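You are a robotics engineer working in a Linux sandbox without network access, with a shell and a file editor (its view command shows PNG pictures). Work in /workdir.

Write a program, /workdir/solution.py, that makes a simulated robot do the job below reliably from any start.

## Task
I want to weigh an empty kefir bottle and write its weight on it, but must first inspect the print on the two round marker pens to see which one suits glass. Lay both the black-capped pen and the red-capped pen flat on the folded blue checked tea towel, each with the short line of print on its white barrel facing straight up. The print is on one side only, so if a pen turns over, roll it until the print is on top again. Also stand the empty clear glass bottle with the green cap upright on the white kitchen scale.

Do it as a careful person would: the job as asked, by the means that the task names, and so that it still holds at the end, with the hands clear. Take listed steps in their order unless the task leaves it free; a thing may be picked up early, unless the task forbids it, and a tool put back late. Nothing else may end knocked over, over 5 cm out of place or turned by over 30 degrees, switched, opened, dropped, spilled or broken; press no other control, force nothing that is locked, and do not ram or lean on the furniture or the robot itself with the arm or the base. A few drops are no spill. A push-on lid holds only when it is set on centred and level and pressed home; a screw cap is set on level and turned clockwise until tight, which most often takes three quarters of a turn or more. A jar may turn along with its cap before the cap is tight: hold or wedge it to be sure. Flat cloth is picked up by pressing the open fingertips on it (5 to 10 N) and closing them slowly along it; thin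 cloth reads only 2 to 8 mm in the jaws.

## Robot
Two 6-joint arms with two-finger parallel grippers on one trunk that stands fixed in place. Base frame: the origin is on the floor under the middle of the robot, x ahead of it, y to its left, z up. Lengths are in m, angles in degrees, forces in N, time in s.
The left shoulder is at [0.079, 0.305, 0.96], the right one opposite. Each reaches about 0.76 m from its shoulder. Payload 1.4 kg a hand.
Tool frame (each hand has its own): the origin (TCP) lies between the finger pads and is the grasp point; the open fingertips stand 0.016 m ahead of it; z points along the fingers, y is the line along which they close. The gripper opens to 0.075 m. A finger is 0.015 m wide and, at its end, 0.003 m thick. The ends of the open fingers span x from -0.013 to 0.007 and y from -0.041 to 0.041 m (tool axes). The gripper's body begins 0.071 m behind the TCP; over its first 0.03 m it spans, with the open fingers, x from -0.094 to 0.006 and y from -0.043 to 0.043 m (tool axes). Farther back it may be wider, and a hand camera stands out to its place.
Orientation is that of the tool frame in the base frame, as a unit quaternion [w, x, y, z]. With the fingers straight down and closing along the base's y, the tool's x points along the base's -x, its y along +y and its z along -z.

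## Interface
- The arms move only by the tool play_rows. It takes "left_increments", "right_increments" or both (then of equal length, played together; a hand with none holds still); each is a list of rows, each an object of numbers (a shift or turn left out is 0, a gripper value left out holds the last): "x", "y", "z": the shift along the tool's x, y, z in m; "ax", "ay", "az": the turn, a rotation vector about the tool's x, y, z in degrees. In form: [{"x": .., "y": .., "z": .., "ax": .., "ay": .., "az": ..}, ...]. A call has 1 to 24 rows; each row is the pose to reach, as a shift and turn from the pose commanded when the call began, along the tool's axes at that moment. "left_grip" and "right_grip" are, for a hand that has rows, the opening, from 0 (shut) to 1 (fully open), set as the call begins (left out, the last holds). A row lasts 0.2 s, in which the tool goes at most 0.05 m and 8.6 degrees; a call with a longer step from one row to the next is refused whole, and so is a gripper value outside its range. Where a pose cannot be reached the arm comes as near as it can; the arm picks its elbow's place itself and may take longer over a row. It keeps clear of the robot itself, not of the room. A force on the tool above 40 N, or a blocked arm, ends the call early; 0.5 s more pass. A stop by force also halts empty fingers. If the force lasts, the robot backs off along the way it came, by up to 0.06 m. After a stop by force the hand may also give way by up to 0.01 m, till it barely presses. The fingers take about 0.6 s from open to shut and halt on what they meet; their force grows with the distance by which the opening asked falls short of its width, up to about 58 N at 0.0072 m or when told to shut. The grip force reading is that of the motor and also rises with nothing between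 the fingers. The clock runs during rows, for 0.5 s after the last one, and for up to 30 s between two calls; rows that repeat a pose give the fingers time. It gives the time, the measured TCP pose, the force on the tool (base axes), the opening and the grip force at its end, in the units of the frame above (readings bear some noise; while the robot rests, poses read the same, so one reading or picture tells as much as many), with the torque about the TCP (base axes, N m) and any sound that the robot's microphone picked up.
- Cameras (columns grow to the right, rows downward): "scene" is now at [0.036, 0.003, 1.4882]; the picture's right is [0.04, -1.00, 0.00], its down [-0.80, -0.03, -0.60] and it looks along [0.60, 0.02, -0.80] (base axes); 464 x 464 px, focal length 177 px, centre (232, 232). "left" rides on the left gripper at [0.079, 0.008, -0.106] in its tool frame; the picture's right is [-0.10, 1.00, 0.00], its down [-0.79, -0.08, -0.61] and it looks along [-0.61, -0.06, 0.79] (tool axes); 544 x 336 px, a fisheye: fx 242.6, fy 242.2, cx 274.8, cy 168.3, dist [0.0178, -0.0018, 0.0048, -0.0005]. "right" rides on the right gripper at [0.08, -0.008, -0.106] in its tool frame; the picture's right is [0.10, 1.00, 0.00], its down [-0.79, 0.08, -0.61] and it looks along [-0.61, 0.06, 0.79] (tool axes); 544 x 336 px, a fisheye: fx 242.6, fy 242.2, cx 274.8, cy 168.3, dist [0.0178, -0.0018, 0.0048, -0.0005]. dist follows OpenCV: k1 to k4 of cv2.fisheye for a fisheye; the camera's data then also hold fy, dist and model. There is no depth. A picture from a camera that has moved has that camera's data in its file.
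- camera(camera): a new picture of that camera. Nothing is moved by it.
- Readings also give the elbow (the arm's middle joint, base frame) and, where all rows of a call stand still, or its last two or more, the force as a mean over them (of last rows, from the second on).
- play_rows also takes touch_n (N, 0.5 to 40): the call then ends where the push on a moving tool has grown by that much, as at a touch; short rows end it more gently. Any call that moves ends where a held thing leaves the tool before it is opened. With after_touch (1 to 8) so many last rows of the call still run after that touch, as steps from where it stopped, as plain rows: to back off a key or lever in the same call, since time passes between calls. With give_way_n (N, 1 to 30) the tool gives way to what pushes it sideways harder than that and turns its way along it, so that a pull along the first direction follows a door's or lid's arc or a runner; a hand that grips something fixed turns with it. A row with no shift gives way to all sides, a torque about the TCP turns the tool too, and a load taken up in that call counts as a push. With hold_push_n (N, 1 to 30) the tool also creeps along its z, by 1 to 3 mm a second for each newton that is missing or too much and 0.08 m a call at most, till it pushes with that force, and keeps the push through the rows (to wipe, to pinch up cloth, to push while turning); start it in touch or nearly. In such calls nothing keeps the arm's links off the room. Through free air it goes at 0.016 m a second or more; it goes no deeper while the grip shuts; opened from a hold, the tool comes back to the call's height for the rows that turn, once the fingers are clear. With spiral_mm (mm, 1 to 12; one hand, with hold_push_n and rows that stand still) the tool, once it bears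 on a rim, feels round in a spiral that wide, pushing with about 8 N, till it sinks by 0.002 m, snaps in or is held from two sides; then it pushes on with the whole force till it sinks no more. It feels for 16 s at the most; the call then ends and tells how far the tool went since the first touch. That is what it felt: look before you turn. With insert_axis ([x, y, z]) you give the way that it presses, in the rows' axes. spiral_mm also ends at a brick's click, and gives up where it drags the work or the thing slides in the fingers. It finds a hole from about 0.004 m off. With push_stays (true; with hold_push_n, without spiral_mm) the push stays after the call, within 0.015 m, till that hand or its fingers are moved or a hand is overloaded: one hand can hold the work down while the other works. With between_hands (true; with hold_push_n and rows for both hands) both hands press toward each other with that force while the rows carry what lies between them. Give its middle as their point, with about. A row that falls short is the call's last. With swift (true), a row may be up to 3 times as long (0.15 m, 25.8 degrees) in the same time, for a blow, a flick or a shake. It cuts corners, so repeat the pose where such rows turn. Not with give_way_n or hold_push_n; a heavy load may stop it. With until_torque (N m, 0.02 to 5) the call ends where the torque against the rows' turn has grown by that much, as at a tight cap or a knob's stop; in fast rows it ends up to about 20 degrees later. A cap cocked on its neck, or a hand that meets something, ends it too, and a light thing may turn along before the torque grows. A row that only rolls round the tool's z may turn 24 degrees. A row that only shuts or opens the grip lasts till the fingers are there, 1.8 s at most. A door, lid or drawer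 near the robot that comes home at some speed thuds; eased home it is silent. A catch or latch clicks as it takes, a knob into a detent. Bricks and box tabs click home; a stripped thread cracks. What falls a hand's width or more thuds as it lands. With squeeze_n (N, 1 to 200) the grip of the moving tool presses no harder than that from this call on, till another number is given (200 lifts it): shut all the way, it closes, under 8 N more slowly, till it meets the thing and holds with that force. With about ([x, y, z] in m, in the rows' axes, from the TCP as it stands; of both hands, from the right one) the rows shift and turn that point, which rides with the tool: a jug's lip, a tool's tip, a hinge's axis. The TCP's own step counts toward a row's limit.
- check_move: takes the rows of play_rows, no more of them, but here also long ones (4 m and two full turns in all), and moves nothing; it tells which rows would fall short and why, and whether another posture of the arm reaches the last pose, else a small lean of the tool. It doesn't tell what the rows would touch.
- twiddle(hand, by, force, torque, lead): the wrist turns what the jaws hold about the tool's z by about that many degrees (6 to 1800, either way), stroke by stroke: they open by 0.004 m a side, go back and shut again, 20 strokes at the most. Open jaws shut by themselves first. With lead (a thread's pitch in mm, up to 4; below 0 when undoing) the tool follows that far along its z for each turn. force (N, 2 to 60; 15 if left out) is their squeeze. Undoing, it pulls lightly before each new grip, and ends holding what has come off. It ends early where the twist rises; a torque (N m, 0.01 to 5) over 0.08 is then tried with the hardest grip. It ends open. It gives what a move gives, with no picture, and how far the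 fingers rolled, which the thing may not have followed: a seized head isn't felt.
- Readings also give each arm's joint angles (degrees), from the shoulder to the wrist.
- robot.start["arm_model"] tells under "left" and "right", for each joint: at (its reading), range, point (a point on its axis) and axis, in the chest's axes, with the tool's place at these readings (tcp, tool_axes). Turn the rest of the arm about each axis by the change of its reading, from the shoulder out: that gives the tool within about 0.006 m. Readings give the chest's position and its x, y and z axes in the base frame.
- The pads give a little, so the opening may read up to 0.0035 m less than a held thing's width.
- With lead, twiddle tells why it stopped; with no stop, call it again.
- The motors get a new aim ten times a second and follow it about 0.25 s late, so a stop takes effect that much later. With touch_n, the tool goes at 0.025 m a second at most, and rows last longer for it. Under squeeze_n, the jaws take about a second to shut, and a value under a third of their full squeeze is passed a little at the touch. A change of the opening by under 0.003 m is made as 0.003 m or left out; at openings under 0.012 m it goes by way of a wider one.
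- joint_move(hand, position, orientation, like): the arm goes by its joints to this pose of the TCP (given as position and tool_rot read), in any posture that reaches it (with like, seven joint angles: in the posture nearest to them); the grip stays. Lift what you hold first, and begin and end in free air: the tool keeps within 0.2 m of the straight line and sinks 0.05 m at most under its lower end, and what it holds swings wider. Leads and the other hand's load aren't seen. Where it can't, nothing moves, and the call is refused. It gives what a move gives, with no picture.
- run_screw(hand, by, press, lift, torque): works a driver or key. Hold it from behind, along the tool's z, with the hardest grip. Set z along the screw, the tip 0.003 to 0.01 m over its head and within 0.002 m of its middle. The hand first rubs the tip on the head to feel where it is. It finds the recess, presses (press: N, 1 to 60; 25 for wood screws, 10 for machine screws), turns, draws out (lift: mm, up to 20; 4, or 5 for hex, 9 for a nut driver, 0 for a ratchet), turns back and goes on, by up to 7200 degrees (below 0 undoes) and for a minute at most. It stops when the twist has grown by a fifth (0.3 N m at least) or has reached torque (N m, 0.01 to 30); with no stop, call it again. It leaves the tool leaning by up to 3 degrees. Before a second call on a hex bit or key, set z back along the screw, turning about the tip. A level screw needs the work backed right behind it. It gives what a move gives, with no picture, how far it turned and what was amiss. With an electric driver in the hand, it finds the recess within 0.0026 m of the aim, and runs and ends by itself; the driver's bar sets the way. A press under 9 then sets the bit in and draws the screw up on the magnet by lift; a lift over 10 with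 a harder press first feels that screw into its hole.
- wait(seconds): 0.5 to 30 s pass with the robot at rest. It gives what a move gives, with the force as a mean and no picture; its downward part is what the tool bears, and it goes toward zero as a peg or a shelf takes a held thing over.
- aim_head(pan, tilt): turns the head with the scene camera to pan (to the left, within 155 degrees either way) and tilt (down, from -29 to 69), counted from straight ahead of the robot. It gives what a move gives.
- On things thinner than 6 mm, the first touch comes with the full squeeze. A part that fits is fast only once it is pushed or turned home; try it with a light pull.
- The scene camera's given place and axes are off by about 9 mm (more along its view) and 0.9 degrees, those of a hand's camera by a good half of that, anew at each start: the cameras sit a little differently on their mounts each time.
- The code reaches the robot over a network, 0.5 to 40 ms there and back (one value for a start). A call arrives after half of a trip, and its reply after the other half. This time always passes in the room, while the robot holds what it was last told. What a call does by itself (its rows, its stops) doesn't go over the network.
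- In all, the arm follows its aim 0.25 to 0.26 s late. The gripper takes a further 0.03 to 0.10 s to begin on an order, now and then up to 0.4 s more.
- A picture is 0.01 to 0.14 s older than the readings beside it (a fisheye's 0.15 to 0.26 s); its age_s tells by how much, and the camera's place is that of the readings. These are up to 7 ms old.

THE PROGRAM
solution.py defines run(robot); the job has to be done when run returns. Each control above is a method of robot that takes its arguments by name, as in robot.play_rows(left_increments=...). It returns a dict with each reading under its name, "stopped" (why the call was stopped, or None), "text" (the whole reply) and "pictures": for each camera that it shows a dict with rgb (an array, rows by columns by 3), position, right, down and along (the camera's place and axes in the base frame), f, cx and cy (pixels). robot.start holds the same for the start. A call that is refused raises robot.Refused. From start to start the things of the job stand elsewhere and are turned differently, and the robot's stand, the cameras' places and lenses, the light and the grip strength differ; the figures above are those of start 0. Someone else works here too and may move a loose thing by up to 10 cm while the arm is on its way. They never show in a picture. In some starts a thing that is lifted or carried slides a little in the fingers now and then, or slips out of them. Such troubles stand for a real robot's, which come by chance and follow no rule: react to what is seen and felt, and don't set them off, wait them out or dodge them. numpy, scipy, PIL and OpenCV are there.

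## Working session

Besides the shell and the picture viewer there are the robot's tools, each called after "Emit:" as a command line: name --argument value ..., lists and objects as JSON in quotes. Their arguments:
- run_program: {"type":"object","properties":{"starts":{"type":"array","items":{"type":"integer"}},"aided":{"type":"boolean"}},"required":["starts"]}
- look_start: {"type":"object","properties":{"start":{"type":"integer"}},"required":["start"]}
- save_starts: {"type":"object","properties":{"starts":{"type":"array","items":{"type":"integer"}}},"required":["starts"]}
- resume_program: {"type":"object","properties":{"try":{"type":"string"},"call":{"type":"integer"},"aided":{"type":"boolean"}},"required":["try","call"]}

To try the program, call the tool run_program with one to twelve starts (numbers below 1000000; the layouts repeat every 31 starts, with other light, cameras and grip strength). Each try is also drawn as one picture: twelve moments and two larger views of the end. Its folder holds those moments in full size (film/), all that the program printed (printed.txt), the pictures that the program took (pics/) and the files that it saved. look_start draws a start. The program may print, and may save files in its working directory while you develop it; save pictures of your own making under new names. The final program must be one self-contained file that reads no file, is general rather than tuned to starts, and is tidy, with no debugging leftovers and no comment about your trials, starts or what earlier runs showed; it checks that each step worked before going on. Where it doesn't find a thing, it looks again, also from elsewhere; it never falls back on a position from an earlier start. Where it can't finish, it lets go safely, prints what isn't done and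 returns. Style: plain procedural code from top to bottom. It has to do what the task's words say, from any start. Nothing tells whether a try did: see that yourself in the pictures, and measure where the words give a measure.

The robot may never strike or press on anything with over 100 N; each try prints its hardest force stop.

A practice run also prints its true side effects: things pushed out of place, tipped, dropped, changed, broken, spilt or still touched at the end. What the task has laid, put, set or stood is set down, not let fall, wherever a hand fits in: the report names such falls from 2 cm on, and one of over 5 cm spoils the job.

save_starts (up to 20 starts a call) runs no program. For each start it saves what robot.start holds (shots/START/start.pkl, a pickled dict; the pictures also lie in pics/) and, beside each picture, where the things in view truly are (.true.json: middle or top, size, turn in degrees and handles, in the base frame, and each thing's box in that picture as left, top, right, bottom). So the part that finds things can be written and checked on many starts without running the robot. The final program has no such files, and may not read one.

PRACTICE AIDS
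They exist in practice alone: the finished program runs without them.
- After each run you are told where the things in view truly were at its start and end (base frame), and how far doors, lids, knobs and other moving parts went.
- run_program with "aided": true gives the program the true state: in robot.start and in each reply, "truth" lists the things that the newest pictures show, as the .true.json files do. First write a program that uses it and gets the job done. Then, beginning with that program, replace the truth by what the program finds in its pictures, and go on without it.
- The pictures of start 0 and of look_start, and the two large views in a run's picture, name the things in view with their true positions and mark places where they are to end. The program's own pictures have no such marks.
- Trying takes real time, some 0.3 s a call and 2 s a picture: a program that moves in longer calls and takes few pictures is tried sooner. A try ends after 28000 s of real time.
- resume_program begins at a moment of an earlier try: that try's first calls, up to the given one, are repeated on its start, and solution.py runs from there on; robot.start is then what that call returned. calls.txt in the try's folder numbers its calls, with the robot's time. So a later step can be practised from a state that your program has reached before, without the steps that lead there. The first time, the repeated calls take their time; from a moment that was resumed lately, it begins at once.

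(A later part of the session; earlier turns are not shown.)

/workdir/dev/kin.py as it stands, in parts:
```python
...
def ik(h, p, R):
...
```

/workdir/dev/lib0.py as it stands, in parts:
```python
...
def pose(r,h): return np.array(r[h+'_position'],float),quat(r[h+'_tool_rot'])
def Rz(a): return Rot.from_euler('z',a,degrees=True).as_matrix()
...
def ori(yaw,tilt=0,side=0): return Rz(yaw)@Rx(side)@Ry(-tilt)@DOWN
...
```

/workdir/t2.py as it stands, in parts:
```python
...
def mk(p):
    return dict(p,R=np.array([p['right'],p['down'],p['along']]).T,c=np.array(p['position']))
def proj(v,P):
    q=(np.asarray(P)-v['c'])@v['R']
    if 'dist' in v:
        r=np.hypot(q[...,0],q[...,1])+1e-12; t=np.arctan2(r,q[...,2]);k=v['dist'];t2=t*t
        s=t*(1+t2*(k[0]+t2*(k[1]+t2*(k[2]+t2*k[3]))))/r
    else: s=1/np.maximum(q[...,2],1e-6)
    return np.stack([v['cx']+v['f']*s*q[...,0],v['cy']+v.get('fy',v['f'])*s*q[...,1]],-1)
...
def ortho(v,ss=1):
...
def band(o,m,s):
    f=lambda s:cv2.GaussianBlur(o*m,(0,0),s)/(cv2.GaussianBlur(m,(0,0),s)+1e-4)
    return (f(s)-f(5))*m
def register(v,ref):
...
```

View /workdir/v/g.png

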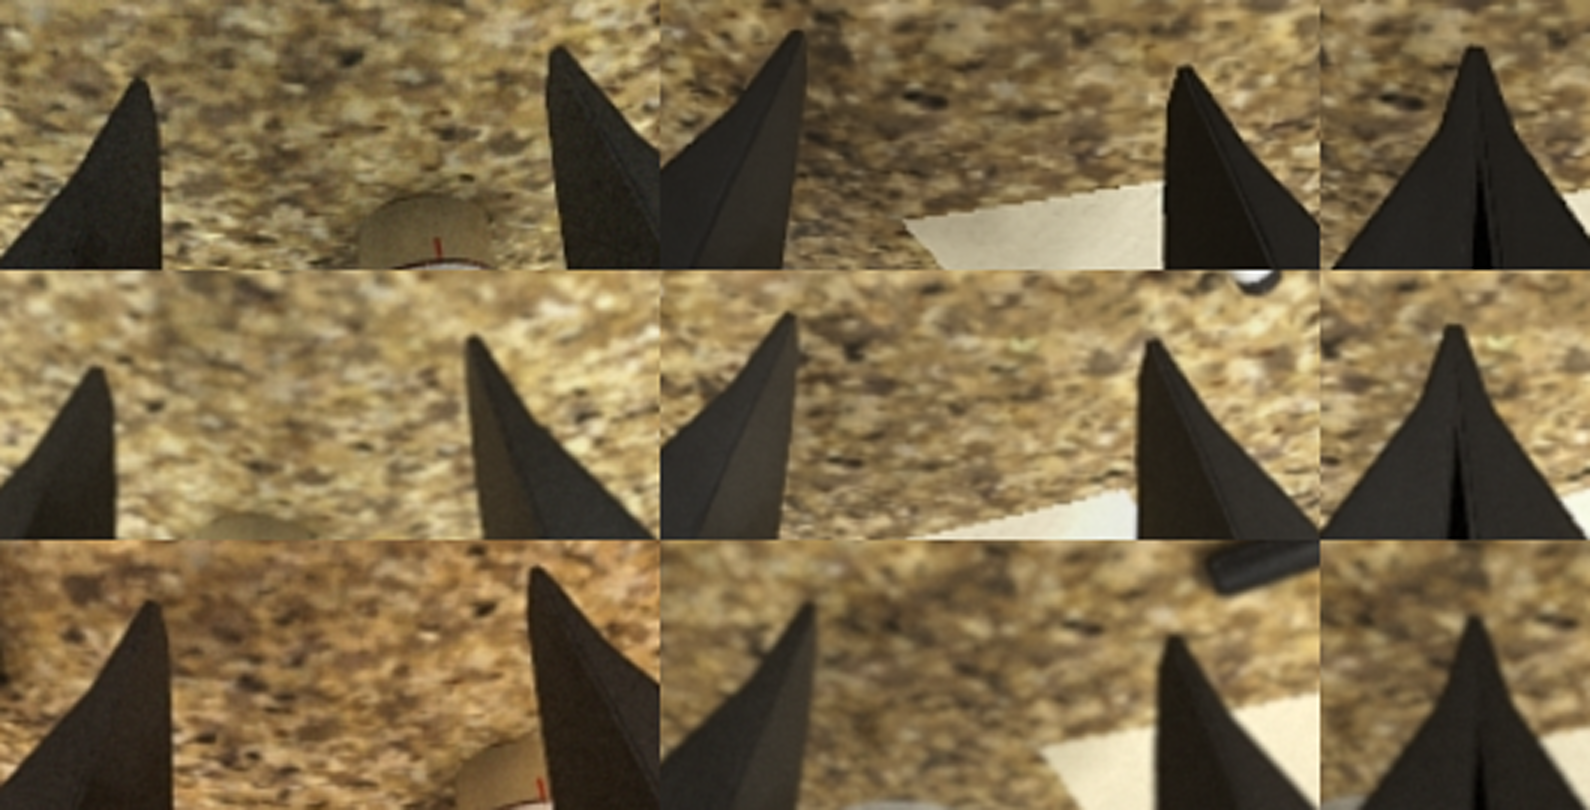

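```bash
cd /workdir; cat > t5.py <<'E'
from t2 import *
np.set_printoptions(suppress=True,linewidth=200)
# finger outline bundle fit
ZS=np.array([0.016,0.008,0.0,-0.008,-0.016,-0.024,-0.032,-0.040])
data=[]
for s in (0,3,7):
    L=[(t.split(':')[1],r) for t,c,r in pickle.load(open(f'runs/004_start{s}/log.pkl','rb')) if t.startswith('cam') and t.endswith('cal')]
    for k in(0,4):
        vs=[]
        for h,r in L[k:k+3]:
            v=mk(r['pictures'][h]);p,R=pose(r,h)
            v['c']=R.T@(v['c']-p);v['R']=R.T@v['R'];v['w']=r[h+'_opening']
            v['g']=cv2.GaussianBlur(v['rgb'][...,0].astype(np.float32),(0,0),0.7)
            vs.append(v)
        data.append(vs)
def outline(m,w):
    z=np.linspace(0.014,-0.04,40);out=[]
    for s in(-1,1):
        out.append(np.c_[z*0+0.007,s*(w/2+np.interp(-z,-ZS,m[:8])),z][::s])
        out.append(np.c_[np.interp(-z,-ZS,m[8:16]),s*(w/2+m[16]*(0.016-z)),z][::-s])
    return np.array(out)
def cam2(v,x): return dict(v,c=v['c']+x[:3],R=Rot.from_rotvec(x[3:6]).as_matrix()@v['R'])
def pn(v,m,x):
    uv=proj(cam2(v,x),outline(m,v['w']));t=np.gradient(cv2.blur(uv,(9,1)),axis=1);t/=np.linalg.norm(t,axis=-1,keepdims=True)+1e-9
    return uv.reshape(-1,2),np.stack([t[...,1],-t[...,0]],-1).reshape(-1,2)
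def samp(g,uv): return cv2.remap(g,uv.astype(np.float32),None,cv2.INTER_LINEAR)
m=np.r_[0.002,0.0035,0.005,0.007,0.011,0.015,0.018,0.022,-0.003,-0.007,-0.012,-0.017,-0.023,-0.03,-0.037,-0.045,0.0];m0=m.copy()
X=np.zeros((len(data),7))
for i,vs in enumerate(data):
    best=-1e9
    for a in np.arange(-.014,.0141,.002):
      for b in np.arange(-.012,.0121,.001):
        for c in np.arange(-.014,.0141,.002):
            x=np.array([a,b,c,0,0,0,0]);v=vs[0];uv,n=pn(v,m,x)
            sc=np.clip(np.log((samp(v['g'],(uv+3*n)[None])+5)/(samp(v['g'],(uv-3*n)[None])+5)),-1,.8).sum()
            if sc>best:best=sc;X[i]=x
for it in range(8):
    obs=[]
    for vs,x in zip(data,X):
        o=[]
        for v in vs:
            uv,n=pn(v,m,x);R=8 if it<3 else 3;d=np.arange(-R,R+.1,.25)
            P=uv[:,None]+d[None,:,None]*n[:,None]
            g=np.sqrt(samp(v['g'],P+n[:,None]))-np.sqrt(samp(v['g'],P-n[:,None]))
            o.append((uv+d[g.argmax(1)][:,None]*n,n))
        obs.append(o)
    def res(p):
        mm=p[:17];XX=p[17:].reshape(-1,7);r=[]
        for vs,x,o in zip(data,XX,obs):
            for v,(e,n) in zip(vs,o): r.append(((proj(cam2(v,x),outline(mm,v['w'])).reshape(-1,2)-e)*n).sum(1)+x[6])
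        return np.r_[np.concatenate(r),np.tile(XX[:,3:6].ravel()*50,4),XX[:,6],(mm-m0)*20]
    s=least_squares(res,np.r_[m,X.ravel()],loss='soft_l1',f_scale=.5,x_scale='jac',max_nfev=15);m=s.x[:17];X=s.x[17:].reshape(-1,7)
print(np.median(abs(s.fun)));print((m*1e3).round(1));print(np.c_[X[:,:3]*1e3,np.degrees(X[:,3:6]),X[:,6]].round(2))
ims=[]
for vs,x in list(zip(data,X))[1::2]:
    row=[]
    for v in vs[::2]:
        im=cv2.resize(v['rgb'],None,fx=2.5,fy=2.5,interpolation=cv2.INTER_CUBIC)
        for u in pn(v,m,x)[0]: cv2.circle(im,tuple(((u+.5)*2.5).astype(int)),1,(255,0,0),-1)
        row.append(im[300:650,320:1080])
    ims.append(np.hstack(row))
cv2.imwrite('v/g.png',np.vstack(ims[:2])[...,::-1])
E
python3 t5.py
cat > t6.py <<'E'
exec(open('dev/lib0.py').read());exec(open('dev/kin.py').read())
import json
def marg(h,p,R):
    q,d=ik(h,np.array(p),R)
    return min(q[2]-28,88-abs(q[3]),88-abs(q[4]),118-abs(q[5]))
def best(h,c,yaws,z,tmax=38):
    for side in (0,5,-5,10,-10,15,-15,20,-20,30,-30):
        o=[(abs(t),t,y) for y in yaws for t in range(-30,tmax+1,2) if min(marg(h,[c[0],c[1],zz],ori(y,t,side)) for zz in(z,z+0.04))>3]
        if o: return side,min(o)[1]
    return None
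for s in range(31):
    t=json.load(open(f'shots/{s}/pics/000_scene.true.json'))['things']
    P=sorted([x for x in t if x['name']=='marker pen'],key=lambda x:x['centre'][1]);T=[x for x in t if 'towel' in x['name']][0]['centre']
    def rng(h,dy):
        y=[y for y in range(-90,91,10) if (best(h,[T[0],T[1]+dy],[y],0.945,45) or (1,))[0]==0]
        return (y[0],y[-1]) if y else None
    print(s,'blackR',best('right',P[0]['centre'],[P[0]['yaw'],P[0]['yaw']+180],.928),'redL',best('left',P[1]['centre'],[P[1]['yaw'],P[1]['yaw']+180],.928),'redR',best('right',P[1]['centre'],[P[1]['yaw'],P[1]['yaw']+180],.928),'towR',rng('right',0),'towL',rng('left',0.02))
E
timeout 550 python3 t6.py
```

```text
0.24013357562122495
[  2.4   3.8   5.    6.1   9.   12.5  16.   19.2   0.6  -9.2 -17.8 -24.7 -30.8 -37.8 -46.2 -54.3  52.4]
[[-2.66 -8.46 11.44 -0.44 -0.06 -0.56  1.01]
 [ 0.76 -3.16 -1.06  0.28 -0.12 -0.24  0.86]
 [ 6.74  8.73  0.8   0.43  0.32  0.69  0.61]
 [ 6.94  0.1  -9.26 -0.53  0.33  0.46  0.64]
 [ 2.37 -7.13 -1.86 -0.37  0.08  0.05  0.79]
 [ 9.67 -2.68 -5.74  0.52  0.39  0.11  0.42]]
0 blackR (0, 12) redL (0, 24) redR (20, 36) towR (-90, 90) towL (-80, -10)
1 blackR (0, 26) redL (0, 6) redR (0, 32) towR (-90, 90) towL (-90, 0)
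2 blackR (0, 22) redL (0, 10) redR (20, 34) towR (-90, 90) towL (-90, 80)
3 blackR (0, 8) redL (0, 26) redR (0, -12) towR (-20, 50) towL None
4 blackR (0, 12) redL (0, -22) redR (0, 24) towR (-90, 90) towL None
5 blackR (0, 10) redL (0, 24) redR (10, 36) towR (-90, 90) towL (-90, 10)
6 blackR (0, 4) redL (0, 10) redR (20, 36) towR (-90, 90) towL (-90, 20)
7 blackR (0, -6) redL (0, 12) redR (30, 6) towR (-90, 90) towL (-80, 0)
8 blackR (0, 18) redL (0, 34) redR (5, 36) towR (-50, 80) towL None
9 blackR (0, 0) redL (0, 4) redR (0, -28) towR (-30, 70) towL None
10 blackR (0, 30) redL (0, 10) redR (-5, -24) towR (-20, 70) towL None
11 blackR (0, 20) redL (-10, 38) redR (20, 34) towR (-50, 80) towL None
12 blackR (0, 6) redL (0, 14) redR (5, 38) towR (-90, 90) towL (-90, 80)
13 blackR (0, 12) redL (0, 22) redR (0, 34) towR (-90, 90) towL (-70, -10)
14 blackR (0, 8) redL (0, 30) redR (10, 34) towR (-90, 90) towL (-50, -50)
15 blackR (0, 6) redL (0, 32) redR (20, 38) towR (-90, 90) towL (-90, 70)
16 blackR (0, -16) redL (0, 28) redR None towR (-30, 70) towL None
17 blackR (0, 4) redL (0, 26) redR (20, 38) towR (-90, 90) towL (-90, 0)
18 blackR (0, 14) redL (-5, 32) redR (0, 28) towR (-30, 60) towL None
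19 blackR (0, 14) redL (0, 10) redR (20, 36) towR (-90, 90) towL (-90, 80)
20 blackR (0, 12) redL (0, 6) redR (-5, -20) towR (-90, 90) towL None
21 blackR (0, 10) redL (0, 20) redR (5, 38) towR (-50, 80) towL None
22 blackR (0, 18) redL (0, 14) redR (0, -28) towR (-20, 40) towL None
23 blackR (0, 0) redL (0, 16) redR (0, 24) towR (-50, 80) towL None
24 blackR (0, -14) redL (0, 20) redR (30, 28) towR (-90, 90) towL (-90, 20)
25 blackR (0, 6) redL (0, 32) redR (10, 36) towR (-50, 80) towL None
26 blackR (0, 0) redL (0, 20) redR (20, 32) towR (-30, 70) towL None
27 blackR (0, 34) redL (0, 2) redR (0, 30) towR (-90, 90) towL (-90, 10)
28 blackR (0, 8) redL (0, 34) redR (0, 26) towR (-90, 90) towL None
29 blackR (0, 18) redL (0, 18) redR (0, 36) towR (-90, 90) towL (-90, 70)
30 blackR (0, 0) redL (0, 0) redR (-5, 38) towR (-90, 80) towL (-80, 90)
```

View /workdir/v/g.png

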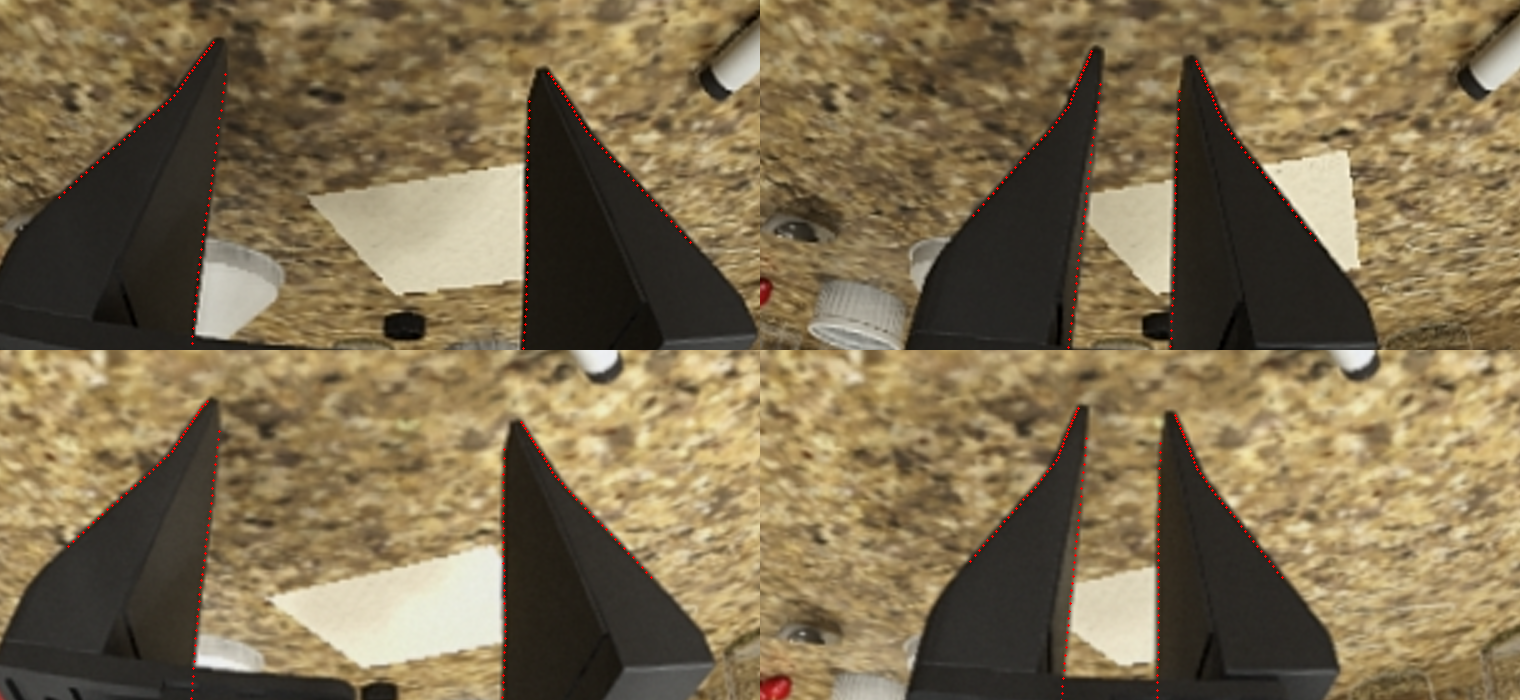

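```bash
cd /workdir; cat > t7.py <<'E'
from t2 import *
import json
np.set_printoptions(suppress=True,linewidth=200)
def views(run):
    L=pickle.load(open(run+'/log.pkl','rb'));ref=None;out=[]
    for t,c,r in L:
        if not t.startswith('cam'): continue
        h=t.split(':')[1];v=mk(r['pictures'][h])
        if h=='scene':
            if ref is None: ref=band(*ortho(v),0.5)
        else: out.append(v)
    return out,ref
def strip(v,c,yaw):
    a=Rz(yaw);s,t=np.meshgrid(np.arange(-.1,.1,.00025),np.arange(.03,-.03,-.00025))
    P=np.array(c)+s[...,None]*a[:,0]+t[...,None]*a[:,1]
    im=cv2.remap(v['rgb'],proj(v,P).astype(np.float32),None,cv2.INTER_CUBIC);im[:8,::40]=(255,0,0);im[::40,:8]=(255,0,0);return im
V,ref=views('runs/004_start3');V0,ref0=views('runs/003_start0');V7,ref7=views('runs/004_start7')
ims=[strip(register(V[11],ref)[0],[.455,-.02,.919],101),strip(register(V[8],ref)[0],[.455,-.02,.919],101),strip(register(V0[0],ref0)[0],[.515,-.297,.919],150),strip(register(V7[4],ref7)[0],[.505,-.36,.919],-70)]
v=register(V[9],ref)[0];c=np.array([.693,.022,.91]);d=c-v['c'];n=np.array([d[1],-d[0],0]);n/=np.linalg.norm(n)
s,t=np.meshgrid(np.arange(-.07,.07,.00025),np.arange(.24,0,-.00025))
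b=cv2.remap(v['rgb'],proj(v,c+s[...,None]*n+t[...,None]*np.array([0,0,1])).astype(np.float32),None,cv2.INTER_CUBIC);b[:8,::40]=(255,0,0);b[::40,:8]=(255,0,0)
cv2.imwrite('v/g.png',np.hstack([np.vstack(ims),b])[...,::-1])
for s in range(0,40,2):
    d=pickle.load(open(f'shots/{s}/start.pkl','rb'));v=mk(d['pictures']['scene']);t={x['name']:x for x in json.load(open(f'shots/{s}/pics/000_scene.true.json'))['things']}
    def med(c,r):
        P=np.array(c)+np.c_[np.random.uniform(-r,r,(2000,2)),np.zeros(2000)];u=proj(v,P).round().astype(int);return np.median(v['rgb'][u[:,1],u[:,0]],0)
    sc=np.array(t['kitchen scale pan']['top'])
    g=med([.68,-.15,.91],.12);w=med(sc,.04);mu=med(sc+[.192,-.66,-.018],.04)
    print(s,g,w,mu,(w/g).round(2),(mu/g).round(2))
E
python3 t7.py
```

```text
0 [157. 134.  87.] [226. 227. 210.] [221. 213. 176.] [1.44 1.69 2.41] [1.41 1.59 2.02]
2 [160. 149. 110.] [220. 238. 241.] [226. 235. 214.] [1.38 1.6  2.19] [1.41 1.58 1.95]
4 [156. 131.  88.] [219. 215. 203.] [219. 207. 176.] [1.4  1.64 2.31] [1.4  1.58 2.  ]
6 [185. 155. 102.] [254. 250. 232.] [249. 235. 195.] [1.37 1.61 2.27] [1.35 1.52 1.91]
8 [191. 157. 114.] [255. 253. 238.] [255. 240. 205.] [1.34 1.61 2.09] [1.34 1.53 1.8 ]
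10 [137.  116.   86.5] [202. 198. 191.] [191. 180. 156.] [1.47 1.71 2.21] [1.39 1.55 1.8 ]
12 [170. 144.  98.] [242. 239. 227.] [234. 222. 191.] [1.42 1.66 2.32] [1.38 1.54 1.95]
14 [186. 152.  99.] [241. 229. 209.] [255. 238. 199.] [1.3  1.51 2.11] [1.37 1.57 2.01]
16 [156. 134. 102.] [224. 218. 211.] [216. 202. 177.] [1.44 1.63 2.07] [1.38 1.51 1.74]
18 [192.  166.5 131. ] [255. 255. 243.] [255. 249. 214.] [1.33 1.53 1.85] [1.33 1.5  1.63]
20 [154. 130.  90.] [206.  203.5 197. ] [215. 203. 179.] [1.34 1.57 2.19] [1.4  1.56 1.99]
22 [159. 137. 108.] [235. 230. 217.] [234. 220. 187.] [1.48 1.68 2.01] [1.47 1.61 1.73]
24 [160. 132.  89.] [241. 232. 220.] [208.5 193.  165. ] [1.51 1.76 2.47] [1.3  1.46 1.85]
26 [184. 162. 122.] [246. 247. 239.] [255. 252. 223.] [1.34 1.52 1.96] [1.39 1.56 1.83]
28 [160. 136.  98.] [213. 210. 200.] [231. 219. 189.] [1.33 1.54 2.04] [1.44 1.61 1.93]
30 [179. 152. 105.] [227. 224. 213.] [246. 234. 202.] [1.27 1.47 2.03] [1.37 1.54 1.92]
32 [157. 136.  96.] [226. 228. 227.] [225. 217. 193.] [1.44 1.68 2.36] [1.43 1.6  2.01]
34 [211. 181. 142.] [255. 255. 255.] [255. 255. 230.] [1.21 1.41 1.8 ] [1.21 1.41 1.62]
36 [180. 155. 105.] [232. 232. 221.] [248. 243. 213.] [1.29 1.5  2.1 ] [1.38 1.57 2.03]
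38 [176. 154. 108.] [243. 247. 237.] [246. 240. 210.] [1.38 1.6  2.19] [1.4  1.56 1.94]
```

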